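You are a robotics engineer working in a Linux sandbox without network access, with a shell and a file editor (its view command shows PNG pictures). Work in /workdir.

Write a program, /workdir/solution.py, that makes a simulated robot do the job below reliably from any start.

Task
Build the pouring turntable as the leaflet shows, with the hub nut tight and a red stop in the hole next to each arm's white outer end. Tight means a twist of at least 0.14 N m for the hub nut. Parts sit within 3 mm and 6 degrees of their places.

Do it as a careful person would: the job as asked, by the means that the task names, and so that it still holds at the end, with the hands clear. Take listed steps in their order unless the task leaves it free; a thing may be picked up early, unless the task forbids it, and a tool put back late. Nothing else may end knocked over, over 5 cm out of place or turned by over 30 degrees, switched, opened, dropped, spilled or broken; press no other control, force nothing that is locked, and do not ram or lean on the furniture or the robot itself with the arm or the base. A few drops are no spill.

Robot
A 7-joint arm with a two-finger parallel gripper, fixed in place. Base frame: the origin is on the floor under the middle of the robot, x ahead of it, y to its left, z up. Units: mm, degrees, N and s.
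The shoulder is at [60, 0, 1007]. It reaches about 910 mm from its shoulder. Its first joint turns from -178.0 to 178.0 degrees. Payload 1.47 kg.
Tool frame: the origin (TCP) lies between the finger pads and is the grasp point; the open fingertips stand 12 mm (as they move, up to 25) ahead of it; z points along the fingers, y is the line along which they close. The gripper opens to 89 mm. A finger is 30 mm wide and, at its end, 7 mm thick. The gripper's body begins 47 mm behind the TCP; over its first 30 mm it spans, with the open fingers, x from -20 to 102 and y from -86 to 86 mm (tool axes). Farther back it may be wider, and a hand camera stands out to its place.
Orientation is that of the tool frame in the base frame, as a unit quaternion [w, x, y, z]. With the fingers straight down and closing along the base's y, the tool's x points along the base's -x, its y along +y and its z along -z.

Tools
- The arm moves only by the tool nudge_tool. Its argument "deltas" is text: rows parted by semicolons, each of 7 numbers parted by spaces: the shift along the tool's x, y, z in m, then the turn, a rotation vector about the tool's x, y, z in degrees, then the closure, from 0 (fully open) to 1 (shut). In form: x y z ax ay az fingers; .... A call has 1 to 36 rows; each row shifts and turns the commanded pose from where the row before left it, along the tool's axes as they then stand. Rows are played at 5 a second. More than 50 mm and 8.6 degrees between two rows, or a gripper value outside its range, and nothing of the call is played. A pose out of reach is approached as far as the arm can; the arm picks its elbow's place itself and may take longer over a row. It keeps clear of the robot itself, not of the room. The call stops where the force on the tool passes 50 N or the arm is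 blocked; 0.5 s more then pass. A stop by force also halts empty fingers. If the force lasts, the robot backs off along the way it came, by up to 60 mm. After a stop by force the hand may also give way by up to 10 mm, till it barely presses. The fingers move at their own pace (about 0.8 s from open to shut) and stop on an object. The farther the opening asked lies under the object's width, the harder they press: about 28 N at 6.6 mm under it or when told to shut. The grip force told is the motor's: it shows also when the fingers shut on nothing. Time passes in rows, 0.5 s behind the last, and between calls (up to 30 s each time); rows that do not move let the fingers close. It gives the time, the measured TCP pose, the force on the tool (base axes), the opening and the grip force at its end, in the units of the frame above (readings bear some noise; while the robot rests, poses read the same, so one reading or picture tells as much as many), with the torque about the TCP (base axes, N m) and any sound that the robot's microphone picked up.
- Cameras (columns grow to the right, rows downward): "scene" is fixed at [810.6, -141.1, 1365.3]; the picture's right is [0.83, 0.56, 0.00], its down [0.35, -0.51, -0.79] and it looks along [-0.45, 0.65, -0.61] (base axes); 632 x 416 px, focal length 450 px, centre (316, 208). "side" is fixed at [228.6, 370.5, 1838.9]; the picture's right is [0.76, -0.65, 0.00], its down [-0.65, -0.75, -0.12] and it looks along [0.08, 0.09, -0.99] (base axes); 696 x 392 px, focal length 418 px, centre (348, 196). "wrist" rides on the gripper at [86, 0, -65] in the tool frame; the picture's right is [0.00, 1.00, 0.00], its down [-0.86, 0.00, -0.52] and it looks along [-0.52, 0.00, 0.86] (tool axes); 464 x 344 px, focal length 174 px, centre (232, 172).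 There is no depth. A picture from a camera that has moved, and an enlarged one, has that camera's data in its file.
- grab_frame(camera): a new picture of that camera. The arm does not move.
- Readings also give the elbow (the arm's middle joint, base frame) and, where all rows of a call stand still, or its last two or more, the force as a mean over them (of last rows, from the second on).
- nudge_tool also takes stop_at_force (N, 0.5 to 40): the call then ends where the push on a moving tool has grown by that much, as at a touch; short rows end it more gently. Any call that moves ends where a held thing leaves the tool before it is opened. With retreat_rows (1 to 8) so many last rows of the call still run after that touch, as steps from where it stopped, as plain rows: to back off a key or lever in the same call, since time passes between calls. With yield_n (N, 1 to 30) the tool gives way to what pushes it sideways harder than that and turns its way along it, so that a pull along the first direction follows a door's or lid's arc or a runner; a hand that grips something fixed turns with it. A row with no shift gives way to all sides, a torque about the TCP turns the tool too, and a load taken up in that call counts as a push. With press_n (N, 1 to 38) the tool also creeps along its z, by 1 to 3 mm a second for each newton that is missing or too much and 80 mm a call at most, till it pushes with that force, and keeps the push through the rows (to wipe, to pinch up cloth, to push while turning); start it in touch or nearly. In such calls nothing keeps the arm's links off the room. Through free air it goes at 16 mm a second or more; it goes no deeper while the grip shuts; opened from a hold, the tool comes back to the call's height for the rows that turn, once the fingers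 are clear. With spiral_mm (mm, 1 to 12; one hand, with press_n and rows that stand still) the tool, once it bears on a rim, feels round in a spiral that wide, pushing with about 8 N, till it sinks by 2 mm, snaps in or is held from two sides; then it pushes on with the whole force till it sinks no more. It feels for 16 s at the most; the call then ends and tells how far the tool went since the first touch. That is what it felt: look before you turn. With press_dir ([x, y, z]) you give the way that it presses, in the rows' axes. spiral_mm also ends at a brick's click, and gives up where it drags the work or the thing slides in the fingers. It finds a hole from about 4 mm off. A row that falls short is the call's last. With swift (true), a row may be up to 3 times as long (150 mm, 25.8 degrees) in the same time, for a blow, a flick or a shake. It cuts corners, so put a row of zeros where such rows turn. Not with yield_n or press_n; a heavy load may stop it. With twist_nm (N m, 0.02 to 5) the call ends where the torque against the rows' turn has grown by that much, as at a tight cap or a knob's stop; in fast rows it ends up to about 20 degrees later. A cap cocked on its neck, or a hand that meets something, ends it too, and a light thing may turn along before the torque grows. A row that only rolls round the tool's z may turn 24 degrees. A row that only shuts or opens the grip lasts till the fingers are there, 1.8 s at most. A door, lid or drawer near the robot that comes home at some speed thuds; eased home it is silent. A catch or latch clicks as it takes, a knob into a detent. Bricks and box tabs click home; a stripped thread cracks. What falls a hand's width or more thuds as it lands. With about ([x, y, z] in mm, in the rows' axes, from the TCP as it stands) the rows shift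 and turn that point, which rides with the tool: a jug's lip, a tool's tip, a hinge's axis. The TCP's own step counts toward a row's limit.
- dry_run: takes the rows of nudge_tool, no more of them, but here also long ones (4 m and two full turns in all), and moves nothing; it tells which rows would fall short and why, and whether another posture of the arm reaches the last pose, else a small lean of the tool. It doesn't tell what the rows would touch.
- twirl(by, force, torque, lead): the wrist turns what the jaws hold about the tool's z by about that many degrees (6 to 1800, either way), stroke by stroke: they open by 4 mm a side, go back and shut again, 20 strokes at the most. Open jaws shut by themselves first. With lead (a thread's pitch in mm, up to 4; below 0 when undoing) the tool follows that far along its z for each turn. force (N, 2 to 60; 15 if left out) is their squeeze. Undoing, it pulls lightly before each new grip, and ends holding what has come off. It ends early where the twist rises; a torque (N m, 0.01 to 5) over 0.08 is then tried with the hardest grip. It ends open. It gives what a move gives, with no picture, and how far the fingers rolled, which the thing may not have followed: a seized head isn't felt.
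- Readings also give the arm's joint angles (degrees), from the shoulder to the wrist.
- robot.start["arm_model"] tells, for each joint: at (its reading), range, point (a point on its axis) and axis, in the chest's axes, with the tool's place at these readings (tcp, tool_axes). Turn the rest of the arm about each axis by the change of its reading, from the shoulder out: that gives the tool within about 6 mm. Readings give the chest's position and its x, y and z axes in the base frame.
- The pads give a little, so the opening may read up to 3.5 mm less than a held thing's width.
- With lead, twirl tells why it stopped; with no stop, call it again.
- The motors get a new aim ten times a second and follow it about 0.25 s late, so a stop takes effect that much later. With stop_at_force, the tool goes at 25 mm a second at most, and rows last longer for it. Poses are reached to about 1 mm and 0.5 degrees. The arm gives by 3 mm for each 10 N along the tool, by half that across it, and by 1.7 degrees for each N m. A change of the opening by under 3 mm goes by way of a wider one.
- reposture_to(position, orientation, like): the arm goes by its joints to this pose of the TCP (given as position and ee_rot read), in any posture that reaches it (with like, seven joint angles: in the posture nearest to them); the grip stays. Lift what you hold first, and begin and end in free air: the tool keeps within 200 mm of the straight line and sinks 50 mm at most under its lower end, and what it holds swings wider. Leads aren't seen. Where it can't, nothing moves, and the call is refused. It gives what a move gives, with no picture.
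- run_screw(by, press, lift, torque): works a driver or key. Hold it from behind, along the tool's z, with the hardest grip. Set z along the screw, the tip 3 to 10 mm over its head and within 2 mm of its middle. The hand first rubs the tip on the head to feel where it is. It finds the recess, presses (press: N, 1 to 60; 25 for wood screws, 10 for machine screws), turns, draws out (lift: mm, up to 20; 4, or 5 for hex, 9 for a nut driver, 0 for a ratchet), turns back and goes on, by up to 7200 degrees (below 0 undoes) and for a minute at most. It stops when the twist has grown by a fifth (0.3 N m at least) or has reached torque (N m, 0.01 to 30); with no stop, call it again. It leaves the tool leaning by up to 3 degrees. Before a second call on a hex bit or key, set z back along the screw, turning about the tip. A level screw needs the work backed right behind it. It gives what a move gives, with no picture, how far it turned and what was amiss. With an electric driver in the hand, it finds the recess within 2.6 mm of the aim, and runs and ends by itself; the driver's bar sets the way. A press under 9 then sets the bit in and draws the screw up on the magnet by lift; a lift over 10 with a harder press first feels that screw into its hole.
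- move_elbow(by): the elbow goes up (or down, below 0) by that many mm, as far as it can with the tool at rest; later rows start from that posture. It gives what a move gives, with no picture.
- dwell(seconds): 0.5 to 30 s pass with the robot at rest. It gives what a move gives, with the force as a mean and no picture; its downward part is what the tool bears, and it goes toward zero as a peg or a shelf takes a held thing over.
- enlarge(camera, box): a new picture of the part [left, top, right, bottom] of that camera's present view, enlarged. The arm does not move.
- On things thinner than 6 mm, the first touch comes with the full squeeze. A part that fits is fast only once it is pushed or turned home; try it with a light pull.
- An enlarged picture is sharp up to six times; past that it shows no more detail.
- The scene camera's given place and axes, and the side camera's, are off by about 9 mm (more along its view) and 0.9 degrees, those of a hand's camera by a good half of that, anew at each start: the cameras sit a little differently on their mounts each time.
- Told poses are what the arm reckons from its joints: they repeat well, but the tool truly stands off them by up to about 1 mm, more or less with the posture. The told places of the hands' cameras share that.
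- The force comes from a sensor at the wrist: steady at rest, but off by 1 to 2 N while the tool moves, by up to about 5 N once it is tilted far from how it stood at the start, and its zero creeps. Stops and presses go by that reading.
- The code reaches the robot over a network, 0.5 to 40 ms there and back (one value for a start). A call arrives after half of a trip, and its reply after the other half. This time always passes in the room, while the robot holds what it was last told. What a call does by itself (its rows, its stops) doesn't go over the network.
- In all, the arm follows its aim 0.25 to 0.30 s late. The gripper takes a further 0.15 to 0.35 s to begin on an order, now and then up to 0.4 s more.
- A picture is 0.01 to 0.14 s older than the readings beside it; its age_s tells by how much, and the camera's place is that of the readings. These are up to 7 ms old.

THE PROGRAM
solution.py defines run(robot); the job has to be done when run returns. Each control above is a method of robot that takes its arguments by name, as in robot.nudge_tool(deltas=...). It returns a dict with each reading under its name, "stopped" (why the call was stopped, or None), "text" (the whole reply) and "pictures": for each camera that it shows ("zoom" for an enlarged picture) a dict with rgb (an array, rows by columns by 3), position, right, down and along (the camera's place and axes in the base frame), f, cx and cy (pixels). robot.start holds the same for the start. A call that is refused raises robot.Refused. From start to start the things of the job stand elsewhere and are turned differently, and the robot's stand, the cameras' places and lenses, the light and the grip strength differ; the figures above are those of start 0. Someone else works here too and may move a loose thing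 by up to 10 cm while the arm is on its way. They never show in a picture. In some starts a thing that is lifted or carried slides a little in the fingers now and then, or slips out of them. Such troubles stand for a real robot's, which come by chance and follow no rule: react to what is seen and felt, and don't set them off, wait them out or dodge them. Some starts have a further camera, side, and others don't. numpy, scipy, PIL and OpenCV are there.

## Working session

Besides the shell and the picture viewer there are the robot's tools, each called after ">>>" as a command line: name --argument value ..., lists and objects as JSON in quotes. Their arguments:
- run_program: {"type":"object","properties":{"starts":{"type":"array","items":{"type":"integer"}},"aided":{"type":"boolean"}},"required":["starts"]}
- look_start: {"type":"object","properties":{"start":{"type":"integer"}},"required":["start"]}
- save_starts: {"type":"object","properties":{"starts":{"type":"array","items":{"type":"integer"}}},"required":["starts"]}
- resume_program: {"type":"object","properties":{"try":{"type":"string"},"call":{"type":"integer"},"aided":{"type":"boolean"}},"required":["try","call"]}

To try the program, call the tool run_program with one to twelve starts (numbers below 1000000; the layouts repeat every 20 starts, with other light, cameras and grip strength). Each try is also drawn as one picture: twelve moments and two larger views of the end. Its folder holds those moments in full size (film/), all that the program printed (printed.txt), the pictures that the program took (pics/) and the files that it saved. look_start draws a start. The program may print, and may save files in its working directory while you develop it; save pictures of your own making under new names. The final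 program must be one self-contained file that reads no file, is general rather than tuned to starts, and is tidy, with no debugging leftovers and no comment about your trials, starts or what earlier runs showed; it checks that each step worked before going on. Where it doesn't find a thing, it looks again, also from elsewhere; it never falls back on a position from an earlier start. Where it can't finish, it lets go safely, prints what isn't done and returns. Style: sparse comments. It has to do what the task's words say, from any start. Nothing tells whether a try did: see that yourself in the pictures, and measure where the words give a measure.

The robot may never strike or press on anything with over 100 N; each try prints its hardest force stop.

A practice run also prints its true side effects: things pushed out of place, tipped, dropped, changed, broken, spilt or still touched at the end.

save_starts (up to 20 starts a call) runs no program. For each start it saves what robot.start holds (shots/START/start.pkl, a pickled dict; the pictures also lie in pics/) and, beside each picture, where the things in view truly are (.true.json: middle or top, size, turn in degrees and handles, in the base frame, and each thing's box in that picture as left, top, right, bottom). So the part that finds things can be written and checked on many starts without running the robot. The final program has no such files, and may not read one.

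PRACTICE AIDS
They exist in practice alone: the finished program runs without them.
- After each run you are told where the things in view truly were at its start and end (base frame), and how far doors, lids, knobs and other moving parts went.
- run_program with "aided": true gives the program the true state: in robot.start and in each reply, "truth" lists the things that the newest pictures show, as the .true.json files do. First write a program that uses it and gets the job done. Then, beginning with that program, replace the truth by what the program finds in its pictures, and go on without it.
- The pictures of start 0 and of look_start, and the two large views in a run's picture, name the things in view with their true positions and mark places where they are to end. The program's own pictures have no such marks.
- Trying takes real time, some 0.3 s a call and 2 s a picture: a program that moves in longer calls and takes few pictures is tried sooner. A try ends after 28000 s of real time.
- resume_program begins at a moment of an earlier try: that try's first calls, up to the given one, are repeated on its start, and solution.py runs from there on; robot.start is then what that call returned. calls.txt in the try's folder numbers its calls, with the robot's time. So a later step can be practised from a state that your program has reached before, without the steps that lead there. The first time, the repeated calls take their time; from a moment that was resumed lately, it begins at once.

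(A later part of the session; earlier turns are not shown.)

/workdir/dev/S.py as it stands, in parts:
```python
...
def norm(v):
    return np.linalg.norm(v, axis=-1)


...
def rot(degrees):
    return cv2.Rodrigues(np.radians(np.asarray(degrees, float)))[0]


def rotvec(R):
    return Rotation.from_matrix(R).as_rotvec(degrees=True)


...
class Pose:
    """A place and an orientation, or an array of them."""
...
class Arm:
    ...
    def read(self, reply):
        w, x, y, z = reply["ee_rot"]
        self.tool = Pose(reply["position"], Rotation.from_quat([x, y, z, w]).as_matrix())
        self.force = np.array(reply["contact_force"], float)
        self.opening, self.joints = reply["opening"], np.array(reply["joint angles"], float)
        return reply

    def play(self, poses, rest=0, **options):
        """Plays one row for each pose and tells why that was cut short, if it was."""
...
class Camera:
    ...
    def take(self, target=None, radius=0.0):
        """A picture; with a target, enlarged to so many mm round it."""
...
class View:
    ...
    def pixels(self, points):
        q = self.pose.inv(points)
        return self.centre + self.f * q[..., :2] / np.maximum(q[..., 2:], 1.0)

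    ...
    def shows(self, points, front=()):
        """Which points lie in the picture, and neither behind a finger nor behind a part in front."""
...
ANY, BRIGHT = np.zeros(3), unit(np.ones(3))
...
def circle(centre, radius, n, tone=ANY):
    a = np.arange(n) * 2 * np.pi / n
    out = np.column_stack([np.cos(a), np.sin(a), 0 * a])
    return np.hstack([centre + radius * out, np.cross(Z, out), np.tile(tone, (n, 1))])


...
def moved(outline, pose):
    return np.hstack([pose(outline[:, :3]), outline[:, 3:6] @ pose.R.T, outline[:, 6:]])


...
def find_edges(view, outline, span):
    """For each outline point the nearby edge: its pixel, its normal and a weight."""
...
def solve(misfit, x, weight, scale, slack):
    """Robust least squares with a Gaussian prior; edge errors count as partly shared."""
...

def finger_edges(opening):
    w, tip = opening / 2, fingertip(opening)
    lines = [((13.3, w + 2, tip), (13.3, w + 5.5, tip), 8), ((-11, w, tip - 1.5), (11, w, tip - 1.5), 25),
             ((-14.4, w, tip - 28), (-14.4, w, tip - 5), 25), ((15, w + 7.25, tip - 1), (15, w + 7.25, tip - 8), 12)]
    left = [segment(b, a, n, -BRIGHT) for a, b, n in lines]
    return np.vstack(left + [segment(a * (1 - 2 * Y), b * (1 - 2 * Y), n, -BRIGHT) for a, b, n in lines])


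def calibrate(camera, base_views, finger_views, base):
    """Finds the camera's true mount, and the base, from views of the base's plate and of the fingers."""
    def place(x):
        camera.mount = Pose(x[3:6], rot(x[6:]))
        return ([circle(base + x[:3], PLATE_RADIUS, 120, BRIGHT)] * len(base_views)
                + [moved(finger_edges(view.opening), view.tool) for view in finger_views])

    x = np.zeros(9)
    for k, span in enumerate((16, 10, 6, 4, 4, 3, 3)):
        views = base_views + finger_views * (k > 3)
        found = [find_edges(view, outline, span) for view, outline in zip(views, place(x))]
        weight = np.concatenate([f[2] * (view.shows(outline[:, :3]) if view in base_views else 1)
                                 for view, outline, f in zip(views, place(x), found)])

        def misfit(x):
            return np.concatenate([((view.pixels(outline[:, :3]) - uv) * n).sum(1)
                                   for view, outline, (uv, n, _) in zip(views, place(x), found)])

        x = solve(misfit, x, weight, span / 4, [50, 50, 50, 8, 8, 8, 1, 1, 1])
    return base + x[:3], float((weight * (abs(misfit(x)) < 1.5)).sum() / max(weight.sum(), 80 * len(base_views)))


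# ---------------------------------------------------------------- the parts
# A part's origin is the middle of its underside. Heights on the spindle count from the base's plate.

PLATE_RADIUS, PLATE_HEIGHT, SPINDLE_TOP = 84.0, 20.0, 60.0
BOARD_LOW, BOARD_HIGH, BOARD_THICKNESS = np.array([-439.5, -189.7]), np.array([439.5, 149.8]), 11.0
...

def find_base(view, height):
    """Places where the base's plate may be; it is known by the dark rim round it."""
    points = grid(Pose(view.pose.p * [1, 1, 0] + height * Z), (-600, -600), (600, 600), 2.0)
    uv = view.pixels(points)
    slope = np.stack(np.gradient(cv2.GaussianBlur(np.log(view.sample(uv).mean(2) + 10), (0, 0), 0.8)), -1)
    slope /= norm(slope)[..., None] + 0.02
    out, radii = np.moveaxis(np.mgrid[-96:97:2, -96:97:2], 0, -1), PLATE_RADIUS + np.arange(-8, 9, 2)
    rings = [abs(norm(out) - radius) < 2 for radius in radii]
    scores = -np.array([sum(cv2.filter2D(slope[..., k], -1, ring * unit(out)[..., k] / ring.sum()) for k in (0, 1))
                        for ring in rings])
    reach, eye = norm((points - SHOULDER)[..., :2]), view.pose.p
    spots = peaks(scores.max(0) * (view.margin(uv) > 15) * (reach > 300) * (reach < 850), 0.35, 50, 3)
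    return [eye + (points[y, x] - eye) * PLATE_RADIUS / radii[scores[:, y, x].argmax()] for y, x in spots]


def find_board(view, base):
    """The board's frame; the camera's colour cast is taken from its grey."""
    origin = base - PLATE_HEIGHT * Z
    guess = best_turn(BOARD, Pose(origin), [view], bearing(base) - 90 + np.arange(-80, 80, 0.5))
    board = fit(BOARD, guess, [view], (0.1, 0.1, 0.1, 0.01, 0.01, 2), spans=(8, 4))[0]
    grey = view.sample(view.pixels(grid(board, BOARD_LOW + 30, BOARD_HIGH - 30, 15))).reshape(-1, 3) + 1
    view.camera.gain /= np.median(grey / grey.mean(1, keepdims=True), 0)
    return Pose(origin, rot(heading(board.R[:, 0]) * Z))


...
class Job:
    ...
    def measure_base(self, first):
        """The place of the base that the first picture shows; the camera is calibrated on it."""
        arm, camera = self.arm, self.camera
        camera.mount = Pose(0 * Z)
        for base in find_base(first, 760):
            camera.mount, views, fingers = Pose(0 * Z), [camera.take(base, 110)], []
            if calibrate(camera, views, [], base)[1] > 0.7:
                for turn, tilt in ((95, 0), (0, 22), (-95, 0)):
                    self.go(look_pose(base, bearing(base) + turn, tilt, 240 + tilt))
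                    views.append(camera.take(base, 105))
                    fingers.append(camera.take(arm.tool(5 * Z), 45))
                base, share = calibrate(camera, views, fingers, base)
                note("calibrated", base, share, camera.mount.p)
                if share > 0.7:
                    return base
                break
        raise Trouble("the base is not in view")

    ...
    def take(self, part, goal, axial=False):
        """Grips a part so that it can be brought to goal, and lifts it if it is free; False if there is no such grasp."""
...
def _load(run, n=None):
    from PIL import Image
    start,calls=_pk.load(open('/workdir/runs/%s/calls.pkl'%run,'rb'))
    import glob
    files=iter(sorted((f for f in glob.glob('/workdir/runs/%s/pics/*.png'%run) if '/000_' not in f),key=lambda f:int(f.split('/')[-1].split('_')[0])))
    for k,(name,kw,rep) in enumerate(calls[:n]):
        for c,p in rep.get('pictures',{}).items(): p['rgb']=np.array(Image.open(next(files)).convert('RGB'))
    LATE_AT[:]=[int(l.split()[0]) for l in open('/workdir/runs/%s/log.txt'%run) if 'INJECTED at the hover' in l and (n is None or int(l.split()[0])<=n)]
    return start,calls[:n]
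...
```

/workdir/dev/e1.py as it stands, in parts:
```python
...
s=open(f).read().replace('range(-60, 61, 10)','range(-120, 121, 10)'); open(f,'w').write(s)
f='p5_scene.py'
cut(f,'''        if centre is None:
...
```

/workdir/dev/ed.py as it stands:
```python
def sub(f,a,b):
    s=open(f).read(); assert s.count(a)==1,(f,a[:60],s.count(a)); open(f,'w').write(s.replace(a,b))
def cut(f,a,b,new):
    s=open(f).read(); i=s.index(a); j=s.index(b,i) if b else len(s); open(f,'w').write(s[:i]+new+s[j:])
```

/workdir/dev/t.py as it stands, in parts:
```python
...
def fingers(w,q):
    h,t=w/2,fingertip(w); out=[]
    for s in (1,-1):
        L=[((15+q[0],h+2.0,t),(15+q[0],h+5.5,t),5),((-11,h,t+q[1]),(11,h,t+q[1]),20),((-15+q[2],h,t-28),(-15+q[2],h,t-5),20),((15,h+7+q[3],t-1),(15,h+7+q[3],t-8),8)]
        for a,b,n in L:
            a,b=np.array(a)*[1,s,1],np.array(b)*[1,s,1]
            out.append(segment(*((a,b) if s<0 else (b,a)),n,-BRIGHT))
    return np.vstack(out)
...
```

View /tmp/m.png

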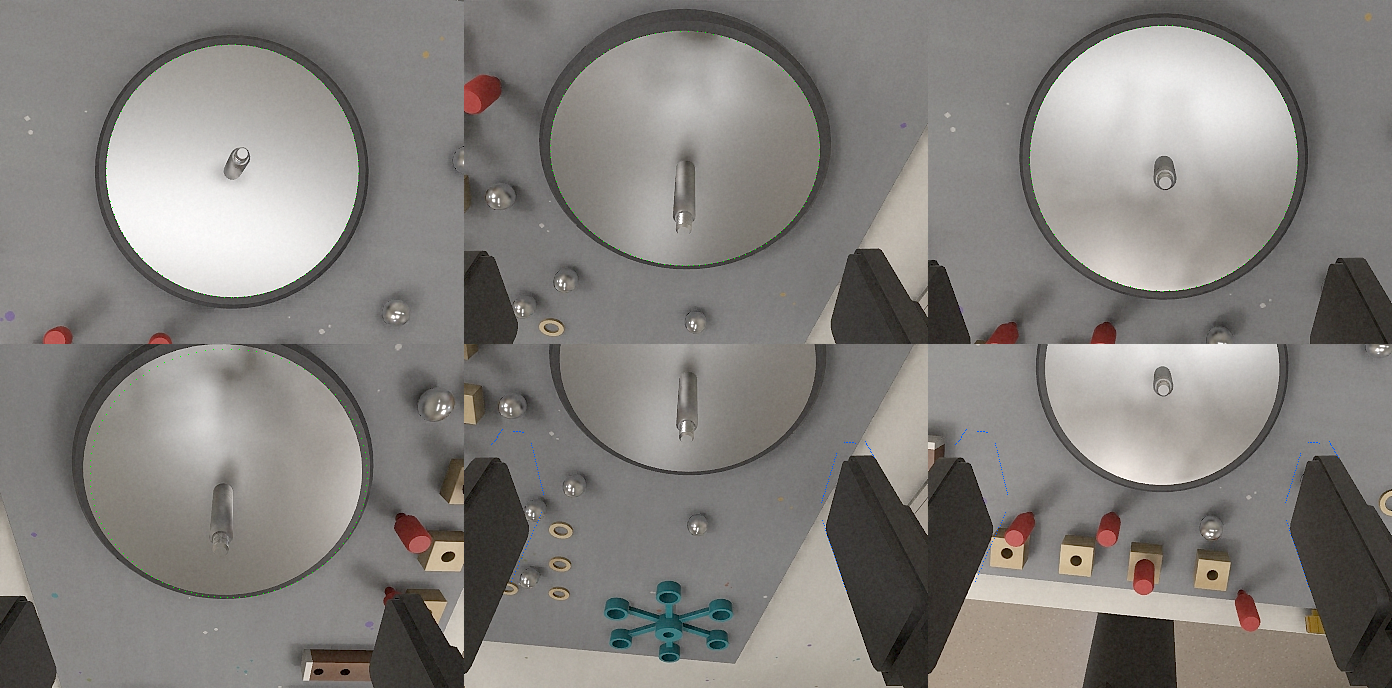

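```bash
cd /workdir/dev; python - <<'E'
from ed import *
f='p5_scene.py'
s=open(f).read(); i=s.index('def find_base('); j=s.index('def find_board('); fb=s[i:j]
f3='p3_fit.py'; t=open(f3).read(); k=t.index('def finger_edges('); tail=t[k:]; open(f3,'w').write(t[:k].rstrip('\n')+'\n\n\n')
k=tail.index('def calibrate(')
cal='''def calibrate(camera, base_views, finger_views, base):
    """Finds the camera's true mount, and the base, from views of the base's plate and of the fingers."""
    def place(x):
        camera.mount = Pose(x[3:6], rot(x[6:]))
        return ([circle(base + x[:3], PLATE_RADIUS, 120, BRIGHT)] * len(base_views)
                + [moved(finger_edges(view.opening), view.tool) for view in finger_views])

    x, camera.mount = np.zeros(9), Pose(0 * Z)
    seen = [min(find_base(view, base[2]) or [base], key=lambda p: norm(p - base)) for view in base_views]
    outlines = [circle(p, PLATE_RADIUS, 120, BRIGHT) for p in seen]
    for k, span in enumerate((10, 10, 6, 4, 8, 4, 3, 3)):
        views = base_views + finger_views * (k > 3)
        found = [find_edges(view, outline, span) for view, outline in zip(views, outlines)]
        weight = np.concatenate([f[2] * (view.shows(outline[:, :3]) if view in base_views else 1)
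                                 for view, outline, f in zip(views, outlines, found)])

        def misfit(x):
            return np.concatenate([((view.pixels(outline[:, :3]) - uv) * n).sum(1)
                                   for view, outline, (uv, n, _) in zip(views, place(x), found)])

        x = solve(misfit, x, weight, span / 4 if k else 20, [50, 50, 50, 8, 8, 8, 1, 1, 1])
        outlines = place(x)
    return base + x[:3], float((weight * (abs(misfit(x)) < 1.5)).sum() / max(weight.sum(), 80 * len(base_views)))


'''
open(f,'w').write(s[:j]+tail[:k]+cal+s[j:])
sub('p6_job.py','''            camera.mount, views, fingers = Pose(0 * Z), [camera.take(base, 110)], []
            if calibrate(camera, views, [], base)[1] > 0.7:
''','''            camera.mount, views, fingers = Pose(0 * Z), [camera.take(base, 110)], []
            base, share = calibrate(camera, views, [], base)
            if share > 0.7:
''')
sub('p6_job.py','views.append(camera.take(base, 105))','views.append(camera.take(base, 115))')
sub('p6_job.py','''                if share > 0.7:
                    return base''','''                if share > 0.9:
                    return base''')
E
cat p[0-9]_*.py spy.py > S.py; tail -c 300 p3_fit.py | cat -A | tail -4; head -3 p4_parts.py; cat > t23.py <<'E'
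import off,S,sys,glob,re,numpy as np
from S import *
seen={}
for f in sorted(glob.glob('/workdir/runs/0*/calls.pkl')):
    run=f.split('/')[-2]
    if run>='014' and 'calibrated' in open(f.replace('calls.pkl','log.txt')).read(300): seen[int(run.split('start')[1])]=run
for n,run in sorted(seen.items()):
    if n%2!=int(sys.argv[1]): continue
    old=open('/workdir/runs/%s/log.txt'%run).readline().split('calibrated')[1].strip()
    job,fr=off.play(run,13,log='/tmp/c%s.txt'%sys.argv[1]); new=open('/tmp/c%s.txt'%sys.argv[1]).readline().split('calibrated')[-1].strip()
    o,w=[np.array([float(v) for v in re.findall(r'-?\d+\.?\d*',s)]) for s in (old,new)]
    print(n,new,rotvec(job.camera.mount.R),'' if len(o)==len(w) and abs(o-w).max()<0.35 else '  WAS '+old,flush=True)
E
python t23.py 0 > /tmp/c0.out 2>&1 & python t23.py 1 > /tmp/c1.out 2>&1; wait; sort -n /tmp/c0.out /tmp/c1.out
```

```text
        share = float((weight * (abs(misfit(x)) < max(0.7, pixels / 2.5))).sum() / max(len(weight), 40))$
    return pose_at(x), share$
$
$
# ---------------------------------------------------------------- the parts
# A part's origin is the middle of its underside. Heights on the spindle count from the base's plate.

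        ~~~~~~~~~~~~~~~~~~~~~~~~~~~~~~~~~~~~~~~~~~~~~~~~~~~~~~~~~~~~~~~~~~~^^^
        ~~~~~~~~~~~~~~~~~~~~~~~~~~~~~~~~~~~~~~~~~~~~~~~~~~~~~~~~~~~~~~~~~~~^^^
    old=open('/workdir/runs/%s/log.txt'%run).readline().split('calibrated')[1].strip()
    old=open('/workdir/runs/%s/log.txt'%run).readline().split('calibrated')[1].strip()
  File "/workdir/dev/t23.py", line 9, in <module>
  File "/workdir/dev/t23.py", line 9, in <module>
IndexError: list index out of range
IndexError: list index out of range
Traceback (most recent call last):
Traceback (most recent call last):
```

```bash
cd /workdir/dev; sed -i "s|old=open('/workdir/runs/%s/log.txt'%run).readline().split('calibrated')\[1\].strip()|old=open('/workdir/runs/%s/log.txt'%run).read().split('calibrated')[1].split('\\\\n')[0].strip()|" t23.py; python t23.py 0 > /tmp/c0.out 2>&1 & python t23.py 1 > /tmp/c1.out 2>&1; wait; cat /tmp/c0.out /tmp/c1.out | grep "^[0-9]" | sort -n | cut -c1-150
```

```text
0  [-0.1 -0.1  0. ]   WAS [389.6 557.9 761.5] 0.99 [-1.9 -1.   1.9]
3  [ 0.1  0.3 -0. ]   WAS [422.7 524.5 762.3] 1.00 [ 3.1  2.  -4.7]
5  [-0.3  0.2  0. ]   WAS [351.7 593.5 762.1] 0.99 [-0.9  0.4  0.1]
6  [-0.8  0.5 -0. ]   WAS [495.6 522.8 763. ] 1.00 [-0.1 -0.4 -3.1]
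9  [ 0.3 -1.6 -0. ]   WAS [387.5 417.4 762. ] 1.00 [-2.3 -5.4  4.2]
11  [0.3 0.1 0. ]   WAS [319.  487.1 762. ] 1.00 [ 0.8  0.8 -1.5]
12  [-0.   0.5 -0. ]   WAS [352.6 522.7 762.7] 0.98 [3.5 4.7 5.7]
13  [-0.  -0.1  0. ]   WAS [386.6 489.  761.2] 1.00 [-1.9  1.8 -5. ]
14  [ 0.1 -0.2  0. ]   WAS [460.5 558.9 762. ] 1.00 [-0.5 -3.  -0.6]
15  [-0.2 -0.   0. ]   WAS [459.7 488.1 762.1] 0.99 [-0.6 -1.1  5.9]
17  [0. 0. 0.]   WAS [387.8 487.1 761.8] 1.00 [-2.6  3.4  7.7]
18  [ 0.4 -0.1  0. ]   WAS [352.8 451.4 761.8] 0.99 [-1.5  6.4  3.8]
19  [-0.   0.8  0. ]   WAS [352.9 451.7 761.2] 1.00 [  3.2  -0.5 -12.3]
20  [-0.5 -0.1  0. ]   WAS [389.8 558.5 762.9] 1.00 [-0.7 -2.2 -0.1]
21  [-0.1 -0.  -0. ]   WAS [458.6 488.  762.5] 1.00 [ 1.7 -0.6 -6.6]
22  [-0.  -0.2  0. ]   WAS [318.2 488.1 761.6] 0.98 [-2.9 -0.1  4.1]
23  [-0.3 -0.3  0. ]   WAS [423.1 521.5 761.8] 1.00 [-1.8 -7.6  0.2]
24  [-0.  -0.2 -0. ]   WAS [387.4 488.  762.1] 1.00 [-2.   4.4 -5.9]
25  [-0.6 -0.3 -0. ]   WAS [354.6 592.3 762. ] 1.00 [ 0.3 -4.7 -1.8]
26  [ 0.  -0.3  0. ]   WAS [495.2 523.  762.3] 0.99 [0.8 1.7 2.2]
27  [0.2 0.4 0. ]   WAS [423.6 453.2 762.3] 0.98 [-0.4 -0.1  5.1]
28  [ 0.1 -0.3  0. ]   WAS [495.2 522.3 762.1] 0.99 [-0.   0.7 -1.6]
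29 [389.5 418.4 763.2] 1.00 [-1.5  2.9 -3.8] [-0.3  0.1 -0.1] 
30  [ 0.3  0.  -0. ]   WAS [387.6 488.  761.8] 1.00 [0.7 1.8 4.5]
31  [ 0.6 -0.1  0. ]   WAS [318.7 488.7 762.3] 1.00 [-1.5 -0.7  8. ]
32  [0.1 0.2 0. ]   WAS [351.6 522.7 762. ] 0.99 [ 4.5 -3.  11. ]
33  [-0.2  0.  -0. ]   WAS [390.4 487.3 762.1] 1.00 [-5.9  4.6 -6.8]
34  [ 0.2  0.4 -0. ]   WAS [459.8 559.2 761.9] 0.99 [ 3.2 -5.8  1.4]
35  [-0.5  0.3 -0. ]   WAS [459.9 487.8 761.8] 0.99 [ 4.3  5.  -1. ]
36  [ 0.  -0.2  0. ]   WAS [319.4 487.8 761.6] 0.99 [ 0.3  6.1 -2.1]
37  [ 0.7 -0.1  0. ]   WAS [388.1 487.  762.3] 1.00 [-1.6  3.6 -9.1]
38  [ 0.2  0.1 -0. ]   WAS [353.9 453.1 762.2] 0.99 [-1.1  1.2  5. ]
39  [-0.   0.2 -0. ]   WAS [353.  452.4 762.3] 0.99 [-6.2  2.2 -8.4]
40  [ 0.   0.6 -0. ]   WAS [387.9 558.4 762.1] 1.00 [-2.1  1.1 -6.2]
42  [ 0.2 -0.3 -0. ]   WAS [316.2 487.7 761.8] 1.00 [-3.5  0.1 -1.2]
44  [0.8 0.2 0. ]   WAS [389.3 488.8 762.1] 1.00 [ 2.6 -3.9  4. ]
46  [ 0.2 -0.   0. ]   WAS [493.7 522.2 762. ] 0.97 [-3.2 -1.9 19.4]
47  [ 0.1  0.2 -0. ]   WAS [422.6 450.4 770.2] 0.82 [ 0.8  6.3 -4.6]
```

```bash
cd /workdir/dev; ls; wc -l p*.py spy.py; cat spy.py; cat mk.sh; cat t23.py
```

```text
S.py
S013.py
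S014.py
S015.py
S016.py
S017.py
S019.py
S023.py
S024.py
S025.py
S026.py
Snew.py
cal.pkl
cal0.py
cl.py
crop.py
e1.py
e2.py
e3.py
e4.py
ed.py
ev.py
ev.sh
geo.py
geo2.py
hook.py
hook2.py
j.sh
judge.py
lg.sh
lib0.py
mk.sh
off.py
p0_head.py
p1_arm.py
p2_view.py
p3_fit.py
p4_parts.py
p5_scene.py
p6_job.py
prep.py
replay.py
scans
show.py
spy.py
strip.py
t.py
t10.py
t11.py
t12.py
t13.py
t14.py
t15.py
t16.py
t17.py
t18.py
t19.py
t2.py
t20.py
t21.py
t22.py
t23.py
t3.py
t4.py
t5.py
t6.py
t7.py
t8.py
t9.py
tl.py
tr.py
trk.py
vis0.py
  106 p0_head.py
  183 p1_arm.py
  109 p2_view.py
  147 p3_fit.py
  354 p4_parts.py
  430 p5_scene.py
  525 p6_job.py
   11 prep.py
   97 spy.py
 1962 total


# ================================================================ DEV ONLY
import pickle as _pk, time as _t, traceback as _tb, os as _os
np.set_printoptions(precision=1, suppress=True, linewidth=250)
_spy = None
_NAME={'ball cage':'cage','steel ball':'ball','turntable platter':'platter','turntable arm':'arm','canvas stop':'stop'}
def _err(kind, pose, yaw=False):
    T=[t for t in (_spy.truth or []) if _NAME.get(t['name'])==kind.name]
    if not T: return ''
    mid=pose({'stop':17,'platter':15,'cage':8}.get(kind.name,kind.middle[2])*Z)
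    t=min(T,key=lambda t:norm(mid-t['centre']))
    if yaw: return 'yaw_err %.1f'%wrap(heading(pose.R[:,0])-t['yaw'],60 if kind is CAGE else 90)
    return 'e%.0f'%norm(mid-t['centre'])+(' t%d/%d'%(between(pose.axis,Z),t['tilt']) if t['tilt'] or between(pose.axis,Z)>4 else '')
def _fmt(a):
    if isinstance(a,float) or isinstance(a,np.floating): return '%.2f'%a
    if isinstance(a,View): return '<pic %d>'%a.number
    if isinstance(a,Bench): return ' '.join('%s:%d(%s)'%(p.kind.name[:4],100*p.share,_err(p.kind,p.pose) or 't%d z%.0f'%(between(p.pose.axis,Z),p.pose.p[2]-a.board.p[2])) for p in a.loose if p.kind is not HOLDER and not getattr(p,'told',0) and not setattr(p,'told',1))
    if isinstance(a,tuple): return str(np.array(a))
    return str(a)
def note(*a):
    line='%3d %4.0f '%(len(_spy.calls),_spy.clock)+' '.join(_fmt(x) for x in a)
    if _spy.log: 
        with open(_spy.log,'a') as f: print(line,file=f)
    else: print(line)
_vi=View.__init__
def _vinit(s,c,p): _vi(s,c,p); s.number=len(_spy.calls) if _spy else 0
View.__init__=_vinit
class Spy:
    def __init__(s, robot, log='log.txt', past=None, start=None):
        s.r=robot; s.start=start or robot.start; s.Refused=robot.Refused; s.calls=[]; s.truth=s.start.get('truth'); s.clock=0; s.log=log; s.past=past or []
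        s.drop=None; s.rng=np.random.default_rng(int(s.start['pictures']['wrist']['rgb'].sum())); s.drops={}
    def dropped(s,kw):
        rows=[r.split() for r in kw['deltas'].split(';')]; k=int(s.rng.uniform(0,DROP_SPAN)*max(1,len(rows)-6)); w=s.drop; s.drop=None
        rows=rows[:k+4]
        for r in rows[k:]: r[6]='%.3f'%(1-(w+14)/89)
        s.r.nudge_tool(deltas=';'.join(' '.join(r) for r in rows))
        rep=s.r.nudge_tool(deltas='0 0 0 0 0 0 %.3f'%(1-(w+14)/89)); rep['stopped']='INJECTED at row %d: left the tool'%k; rep['opening']=0.0
        return rep
    def __getattr__(s, name):
        def call(**kw):
            if len(s.calls)<len(s.past):
                n,k,rep=s.past[len(s.calls)]
                if n!=name: raise RuntimeError('replay differs at %d: %s / %s'%(len(s.calls)+1,n,name))
            elif name=='nudge_tool' and s.drop: rep=s.dropped(kw)
            else: rep=getattr(s.r,name)(**kw)
            s.calls.append((name,kw,rep)); s.truth=rep.get('truth',s.truth) if rep.get('pictures') else s.truth; s.clock=rep.get('clock',s.clock)
            if rep.get('stopped') and 'stop_at_force' not in kw: note('  stopped',name,rep['stopped'])
            return rep
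        return call
def _load(run, n=None):
    from PIL import Image
    start,calls=_pk.load(open('/workdir/runs/%s/calls.pkl'%run,'rb'))
    import glob
    files=iter(sorted((f for f in glob.glob('/workdir/runs/%s/pics/*.png'%run) if '/000_' not in f),key=lambda f:int(f.split('/')[-1].split('_')[0])))
    for k,(name,kw,rep) in enumerate(calls[:n]):
        for c,p in rep.get('pictures',{}).items(): p['rgb']=np.array(Image.open(next(files)).convert('RGB'))
    LATE_AT[:]=[int(l.split()[0]) for l in open('/workdir/runs/%s/log.txt'%run) if 'INJECTED at the hover' in l and (n is None or int(l.split()[0])<=n)]
    return start,calls[:n]
DROPS={}
NODROP=[]
DROP_SPAN=1.0
_go=Job.go
def _goo(s,tool):
    if s.held and len(_spy.calls)>=len(_spy.past) and int(_spy.start['pictures']['wrist']['rgb'].sum()) not in NODROP:
        n=s.held.kind.name; p,most=DROPS.get(n,(0,0))
        if _spy.rng.random()<p and _spy.drops.get(n,0)<most: _spy.drop=s.held.kind.width; _spy.drops[n]=_spy.drops.get(n,0)+1
    return _go(s,tool)
Job.go=_goo
LATE={'cage':(.5,1),'platter':(.4,1),'hub nut':(1,1),'arm':(.4,2),'stop':(.2,1)}
LATE_AT=[]
_lower=Job.lower
def _low(s,kind,tool):
    p,most=LATE.get(kind.name,(0,0)); n='late '+kind.name
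    if len(_spy.calls)+2 in LATE_AT or len(_spy.calls)>=len(_spy.past) and _spy.rng.random()<p and _spy.drops.get(n,0)<most:
        _spy.drops[n]=_spy.drops.get(n,0)+1
        off=_spy.rng.choice([0,0,2,6])*level(_spy.rng.uniform(0,360))
        s.arm.move(s.arm.tool+off); s.arm.grip(kind.width+14); s.arm.opening=0.0
        raise Trouble('INJECTED at the hover, %.0f mm off'%norm(off))
    return _lower(s,kind,tool)
Job.lower=_low
_run=run
RESUME=None
def run(robot):
    global _spy
    _spy=Spy(robot)
    if RESUME:
        start,past=_load(*RESUME); _spy=Spy(robot,past=past,start=start)
    try: _run(_spy); print(_verdict())
    except Exception: note(_tb.format_exc()); print(_tb.format_exc()[-600:])
    for name,kw,rep in _spy.calls:
        for p in rep.get('pictures',{}).values(): p.pop('rgb',None)
    _pk.dump((_spy.start,_spy.calls),open('calls.pkl','wb'))

def _verdict():
    T=[rep['truth'] for n,kw,rep in _spy.calls if rep.get('pictures') and 'truth' in rep][-2:]
    return ''
#!/bin/sh
cd /workdir/dev; cat p[0-9]_*.py spy.py > S.py; cp S.py ../solution.py
import off,S,sys,glob,re,numpy as np
from S import *
seen={}
for f in sorted(glob.glob('/workdir/runs/0*/calls.pkl')):
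    run=f.split('/')[-2]
    if run>='014' and 'calibrated' in open(f.replace('calls.pkl','log.txt')).read(300): seen[int(run.split('start')[1])]=run
for n,run in sorted(seen.items()):
    if n%2!=int(sys.argv[1]): continue
    old=open('/workdir/runs/%s/log.txt'%run).read().split('calibrated')[1].split('\n')[0].strip()
    job,fr=off.play(run,13,log='/tmp/c%s.txt'%sys.argv[1]); new=open('/tmp/c%s.txt'%sys.argv[1]).readline().split('calibrated')[-1].strip()
    o,w=[np.array([float(v) for v in re.findall(r'-?\d+\.?\d*',s)]) for s in (old,new)]
    print(n,new,rotvec(job.camera.mount.R),'' if len(o)==len(w) and abs(o-w).max()<0.35 else '  WAS '+old,flush=True)
```

```bash
cd /workdir/dev; cat p0_head.py p1_arm.py p2_view.py
```

```text
"""Builds the pouring turntable, guided by the wrist camera. Units: mm, degrees, N."""
from contextlib import suppress
from functools import cached_property
from itertools import product

import cv2
import numpy as np
from scipy.ndimage import gaussian_filter1d
from scipy.spatial import cKDTree
from scipy.spatial.transform import Rotation

X, Y, Z = np.eye(3)


class Trouble(Exception):
    """A step did not work out."""


def norm(v):
    return np.linalg.norm(v, axis=-1)


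def unit(v):
    return v / np.maximum(norm(v), 1e-9)[..., None]


def dot(a, b):
    return (a * b).sum(-1)


def rot(degrees):
    return cv2.Rodrigues(np.radians(np.asarray(degrees, float)))[0]


def rotvec(R):
    return Rotation.from_matrix(R).as_rotvec(degrees=True)


def heading(v):
    return np.degrees(np.arctan2(v[..., 1], v[..., 0]))


def level(yaw):
    return rot(yaw * Z)[:, 0]


def wrap(angle, period=360):
    return (angle + period / 2) % period - period / 2


def between(a, b):
    return np.degrees(np.arctan2(norm(np.cross(a, b)), dot(a, b)))


def swing(a, b):
    """The shortest turn that takes direction a to b."""
    axis = np.cross(a, b)
    if norm(axis) < 1e-9:
        axis = np.cross(a, X if abs(a[0]) < 0.9 else Y)
    return rot(unit(axis) * between(a, b))


class Pose:
    """A place and an orientation, or an array of them."""

    def __init__(self, p, R=np.eye(3)):
        self.p, self.R = np.array(p, float), R

    @staticmethod
    def stack(poses):
        return Pose([pose.p for pose in poses], np.array([pose.R for pose in poses]))

    def __getitem__(self, index):
        return Pose(self.p[index], self.R[index])

    def __matmul__(self, other):
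        return Pose(self.p + dot(self.R, other.p[..., None, :]), self.R @ other.R)

    def __call__(self, points):
        return points @ self.R.swapaxes(-1, -2) + (self.p if self.p.ndim == 1 else self.p[..., None, :])

    def __add__(self, shift):
        return Pose(self.p + shift, self.R)

    @property
    def inv(self):
        back = self.R.swapaxes(-1, -2)
        return Pose(-dot(back, self.p[..., None, :]), back)

    @property
    def flat(self):
        return Pose(self.p.reshape(-1, 3), self.R.reshape(-1, 3, 3))

    @property
    def axis(self):
        return self.R[..., 2]


def turned_about(point, R):
    return Pose(point - R @ point, R)


def alike(a, b, distance, angle):
    return norm(a.p - b.p) < distance and norm(rotvec(a.R.T @ b.R)) < angle


# ---------------------------------------------------------------- the arm

SHOULDER = np.array([60.0, 0.0, 1007.0])
UPPER_ARM, FOREARM, FOREARM_BEND, WRIST_SIDE, WRIST_BACK = 297.7, 351.2, 12.75, 76.0, 247.0
STRETCH = 641.0
MAX_OPENING = 89.0
SHORT = "out of reach"
CAMERA = Pose([86.3, 0.0, -64.8], np.array([[0, -0.856, -0.517], [1, 0, 0], [0, -0.517, 0.856]]))


def bearing(p):
    return heading(p - SHOULDER)


def tool_turn(yaw, tilt=0.0):
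    """Fingers down with the camera towards yaw, then tilted to point that way."""
    return rot(yaw * Z) @ rot(-tilt * Y) @ np.diag([1.0, -1.0, -1.0])


def fingertip(opening):
    return np.sqrt(55 ** 2 - (opening / 2 - 9) ** 2) - 30.0


def hand_boxes(opening):
    """The hand as boxes (low corner, high corner) in the tool frame, with y mirrored."""
    w, tip = opening / 2, fingertip(opening)
    return np.array([
        [[-15.5, w, tip - 11], [15.5, w + 7, tip]],
        [[-15.5, w, tip - 38], [15.5, w + 13, tip - 11]],
        [[-19, max(0, w - 10), -47], [19, w + 18, tip - 38]],
        [[-8, w, -47], [8, w + 32, tip - 44]],
        [[-8, w, -80], [8, w + 52, tip - 58]],
        [[-30, 0, -100], [30, 54, -47]],
        [[-58, 0, -125], [-30, 20, -82]],
        [[73, 0, -104], [113, 22, -67]],
        [[-40, 0, -290], [75, 54, -100]]])


def corners(low, high):
    """The corners of a box of the hand and of its mirror image."""
    return np.array(list(product(*zip([low[0], -high[1], low[2]], high))))


def posture(tool):
    """Shoulder-to-wrist distance and the last three joint angles, with the elbow up."""
    z, back = tool.axis, tool.p - WRIST_BACK * tool.axis - SHOULDER
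    fore = unit(back)
    for _ in range(5):
        side = unit(fore - dot(fore, z)[..., None] * z)
        wrist = back - WRIST_SIDE * side
        reach, out = norm(wrist), unit(wrist * [1, 1, 0])
        bend = np.arccos(np.clip((FOREARM ** 2 + reach ** 2 - UPPER_ARM ** 2) / (2 * FOREARM * reach), -1, 1))
        pitch = (np.arcsin(wrist[..., 2] / reach) - bend - np.radians(FOREARM_BEND))[..., None]
        fore = np.cos(pitch) * out + np.sin(pitch) * Z
    under = np.sin(pitch) * out - np.cos(pitch) * Z
    roll = np.degrees(np.arctan2(dot(z, np.cross(fore, under)), dot(z, under)))
    return reach, roll, between(fore, z), -heading((side[..., None] * tool.R).sum(-2))


def strain(tool):
    """0 for an easy pose, 1 and more for one that the arm should not be asked for."""
    reach, roll, bend, twist = posture(tool)
    return np.max([0 * reach, (reach - STRETCH + 20) / 20, (abs(roll) - 60) / 45, (30 - bend) / 15,
                   (bend - 120) / 35, (abs(twist) - 120) / 50], 0)


def pulled_in(tool):
    for _ in range(4):
        excess = posture(tool)[0] - STRETCH
        if excess > 0:
            tool = tool + -(excess + 0.5) * level(bearing(tool.p))
    return tool


def raised(tool, height):
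    return tool + max(0, height - tool.p[2]) * Z


def line(start, goal, step=45.0):
    turn = rotvec(start.R.T @ goal.R)
    n = int(max(norm(goal.p - start.p) / step, norm(turn) / 8)) + 1
    return [Pose(start.p + (goal.p - start.p) * t, start.R @ rot(turn * t)) for t in np.arange(1, n + 1) / n]


class Arm:
    """Moves the tool; every move is reckoned from the measured pose."""

    def __init__(self, robot):
        self.robot, self.closure = robot, 0.0
        self.read(robot.start)

    def read(self, reply):
        w, x, y, z = reply["ee_rot"]
        self.tool = Pose(reply["position"], Rotation.from_quat([x, y, z, w]).as_matrix())
        self.force = np.array(reply["contact_force"], float)
        self.opening, self.joints = reply["opening"], np.array(reply["joint angles"], float)
        return reply

    def play(self, poses, rest=0, **options):
        """Plays one row for each pose and tells why that was cut short, if it was."""
        poses = [self.tool, *poses]
        poses += poses[-1:] * rest
        steps = [a.inv @ b for a, b in zip(poses, poses[1:])]
        rows = [" ".join("%.6f" % v for v in (*step.p / 1000, *rotvec(step.R), self.closure)) for step in steps]
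        for k in range(0, len(rows), 36):
            reply = self.read(self.robot.nudge_tool(deltas=";".join(rows[k:k + 36]), **options))
            if reply["stopped"] or SHORT in reply["text"]:
                return reply["stopped"] or SHORT
        return None

    def move(self, goal, step=45.0, rest=1, **options):
        return self.play(line(self.tool, goal, step), rest, **options)

    def sweep(self, goal, bend, step):
        """Rows along a bent line to goal that turn the hand the way its last joint allows."""
        def parts(pose):
            yaw = heading((swing(pose.axis, -Z) @ pose.R)[:, 0])
            return rotvec(tool_turn(yaw).T @ pose.R), wrap(yaw - bearing(pose.p))

        start = self.tool
        (lean0, yaw0), (lean1, yaw1) = parts(start), parts(goal)
        yaw0 = wrap(yaw0 + self.joints[6]) - self.joints[6]
        twist = posture(goal)[3]
        yaw1 = wrap(yaw1 + twist) - twist

        def pose_at(t):
            p = start.p + (goal.p - start.p) * t
            return Pose(p, tool_turn(bearing(p) + yaw0 + (yaw1 - yaw0) * t) @ rot(lean0 + (lean1 - lean0) * t))

        turn = np.hypot(bearing(goal.p) - bearing(start.p) + yaw1 - yaw0, norm(lean1 - lean0))
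        n = int(max(norm(goal.p - start.p) / step, turn / 7)) + 1
        way = [start, *(pulled_in(bend(pose_at(t))) for t in np.linspace(0, 1, n + 1)), goal]
        return [pose for a, b in zip(way, way[1:]) if not alike(a, b, 0.01, 0.01) for pose in line(a, b, step + 9)]

    def motion(self, joints):
        """How the tool is moved by taking the joints from their first readings to these."""
        model, motion = self.robot.start["arm_model"], Pose(0 * Z)
        for point, axis, turn in zip(model["point"], model["axis"], joints - model["at"]):
            motion = motion @ turned_about(np.add(point, self.robot.start["chest position"]), rot(turn * np.array(axis)))
        return motion

    def unwind(self):
        """Rises, and leads the joints back to an easy posture."""
        self.move(pulled_in(raised(self.tool, SHOULDER[2] - 40)))
        easy = np.array([bearing(self.tool.p), -15, 0, 120, 0, 45, 0])
        for _ in range(12):
            turns = easy - self.joints
            turns[4:] *= abs(turns[1:4:2]).max() < 40
            if abs(turns[4:]).max() < 15 and abs(turns).max() < 40:
                break
            turns = turns.clip(-45, 45)
            first = self.motion(self.joints).inv @ self.tool
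            way = [self.motion(self.joints + turns * t) @ first for t in np.linspace(0, 1, 10)]
            self.play([pose for a, b in zip(way, way[1:]) for pose in line(a, b)], rest=1)
            self.read(self.robot.move_elbow(by=200))
            note("UNWIND", self.joints, self.tool.p)

    def keep_posture(self):
        """Brings the elbow back up and the wrist back round; astray, they cost the arm its reach."""
        if abs(self.joints[2]) > 15:
            self.read(self.robot.move_elbow(by=200))
        if abs(self.joints[[0, 2, 4]]).max() > 125 or self.joints[5] < 0:
            self.unwind()

    def travel(self, goal, bend, step):
        """Goes to goal on the way that bend makes of the straight one."""
        for _ in range(3):
            self.keep_posture()
            stopped = self.play(self.sweep(goal, bend, step), rest=2)
            if not stopped and not alike(self.tool, goal, 2.5, 1.2):
                stopped = self.move(goal, rest=2)
            if stopped != SHORT:
                break
        return stopped

    def set_opening(self, opening):
        self.closure = float(np.clip(1 - opening / MAX_OPENING, 0, 1))

    def grip(self, opening):
        self.set_opening(opening)
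        self.play([], rest=2)


# ---------------------------------------------------------------- pictures

class Camera:
    """The wrist camera, with what has been learnt of its mount and colour cast."""

    def __init__(self, robot, arm):
        self.robot, self.arm = robot, arm
        self.mount, self.gain = Pose([0, 0, 0]), np.ones(3, np.float32)
        first = robot.start["pictures"]["wrist"]
        self.f, self.size = first["f"], np.array(first["rgb"].shape[1::-1], float)

    def take(self, target=None, radius=0.0):
        """A picture; with a target, enlarged to so many mm round it."""
        if target is None:
            return View(self, self.robot.grab_frame(camera="wrist")["pictures"]["wrist"])
        q = (self.arm.tool @ CAMERA @ self.mount).inv(target)
        q[2] = max(q[2], 1.0)
        half = self.size / 2 * np.clip(2 * self.f * radius * norm(q) / q[2] ** 2 / self.size[1], 1 / 6, 1)
        mid = np.clip(self.size / 2 + self.f * q[:2] / q[2], half, self.size - half)
        box = [int(round(v)) for v in (*(mid - half), *(mid + half))]
        return View(self, self.robot.enlarge(camera="wrist", box=box)["pictures"]["zoom"])


class View:
    def __init__(self, camera, picture):
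        self.camera, self.opening, self.reading = camera, camera.arm.opening, camera.arm.tool
        self.rgb = picture["rgb"].astype(np.float32)
        u, _, vt = np.linalg.svd(np.column_stack([picture[k] for k in ("right", "down", "along")]))
        self.told = Pose(picture["position"], u @ vt)
        self.tool = self.told @ CAMERA.inv
        self.f, self.centre = picture["f"], np.array([picture["cx"], picture["cy"]]) - 0.5

    @property
    def pose(self):
        return self.told @ self.camera.mount

    def pixels(self, points):
        q = self.pose.inv(points)
        return self.centre + self.f * q[..., :2] / np.maximum(q[..., 2:], 1.0)

    def at_height(self, points, z):
        """Where the lines of sight through points meet the height z."""
        eye = self.pose.p
        return eye + (points - eye) * (z - eye[2]) / (points[..., 2:] - eye[2])

    def margin(self, uv):
        return np.minimum(uv, np.array(self.rgb.shape[1::-1]) - 1 - uv).min(-1)

    def sample(self, uv):
        uv = uv.astype(np.float32)
        return cv2.remap(self.rgb, uv[..., 0], uv[..., 1], cv2.INTER_LINEAR,
                         borderMode=cv2.BORDER_REPLICATE) * self.camera.gain

    def command(self, tool):
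        """What to ask of the arm so that the tool, as this picture reckons it, comes to a pose."""
        return Pose(self.reading.p + tool.p - self.tool.p, tool.R @ self.tool.R.T @ self.reading.R)

    def shows(self, points, front=()):
        """Which points lie in the picture, and neither behind a finger nor behind a part in front."""
        eye, ends, uv = self.tool.inv(self.pose.p), self.tool.inv(points), self.pixels(points)
        seen = self.margin(uv) > 3
        for part in front:
            hull = cv2.convexHull(self.pixels(part.body).astype(np.float32))[:, 0]
            side = unit(np.roll(hull, -1, 0) - hull)
            seen &= ((uv[:, None] - hull) * side[:, ::-1] * [1, -1]).sum(2).max(1) > 4
        for side in ([1, 1, 1], [1, -1, 1]):
            for low, high in hand_boxes(self.opening)[:6]:
                t = (np.array([low - [1, 0.3, 1], high + 1])[:, None] - eye * side) / ((ends - eye) * side + 1e-9)
                seen &= t.min(0).max(1) > np.minimum(t.max(0).min(1), 1)
        return seen


def grid(frame, low, high, cell):
    """Points in the xy plane of a frame; x grows along the rows."""
    y, x = np.mgrid[low[1]:high[1]:cell, low[0]:high[0]:cell]
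    return frame(np.stack([x, y, 0 * x], -1))


def colours_at(views, points):
    """Colours on a grid, blended from pictures that were taken from one place, and where they are known."""
    colours, weights = 0, 1e-6
    for view in views:
        uv = view.pixels(points)
        weight = view.margin(uv).clip(0, 30)[..., None] * view.f ** 3 / 1e6
        colours, weights = colours + weight * view.sample(uv), weights + weight
    return (colours / weights).astype(np.float32), weights[..., 0] > 0.01


def hue_mask(colours, hue, spread, pale, deep):
    h, s, v = np.moveaxis(cv2.cvtColor(colours, cv2.COLOR_RGB2HSV), -1, 0)
    return (np.clip(2 - abs(wrap(h - hue)) / spread * 1.3, 0, 1) * np.clip(np.minimum(s - pale, deep - s) / 0.08, 0, 1)
            * (v > 18)).astype(np.float32)


def ring_mean(image, inner, outer, cell):
    n = int(outer / cell)
    r = np.hypot(*np.mgrid[-n:n + 1, -n:n + 1]) * cell
    kernel = ((r >= inner) & (r <= outer)).astype(np.float32)
    return cv2.filter2D(image, -1, kernel / kernel.sum())


def peaks(score, least, apart, most):
    score, found = score.astype(np.float32), []
    while score.max() > least and len(found) < most:
        found.append(np.unravel_index(score.argmax(), score.shape))
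        cv2.circle(score, (int(found[-1][1]), int(found[-1][0])), int(apart), -9, -1)
    return found
```

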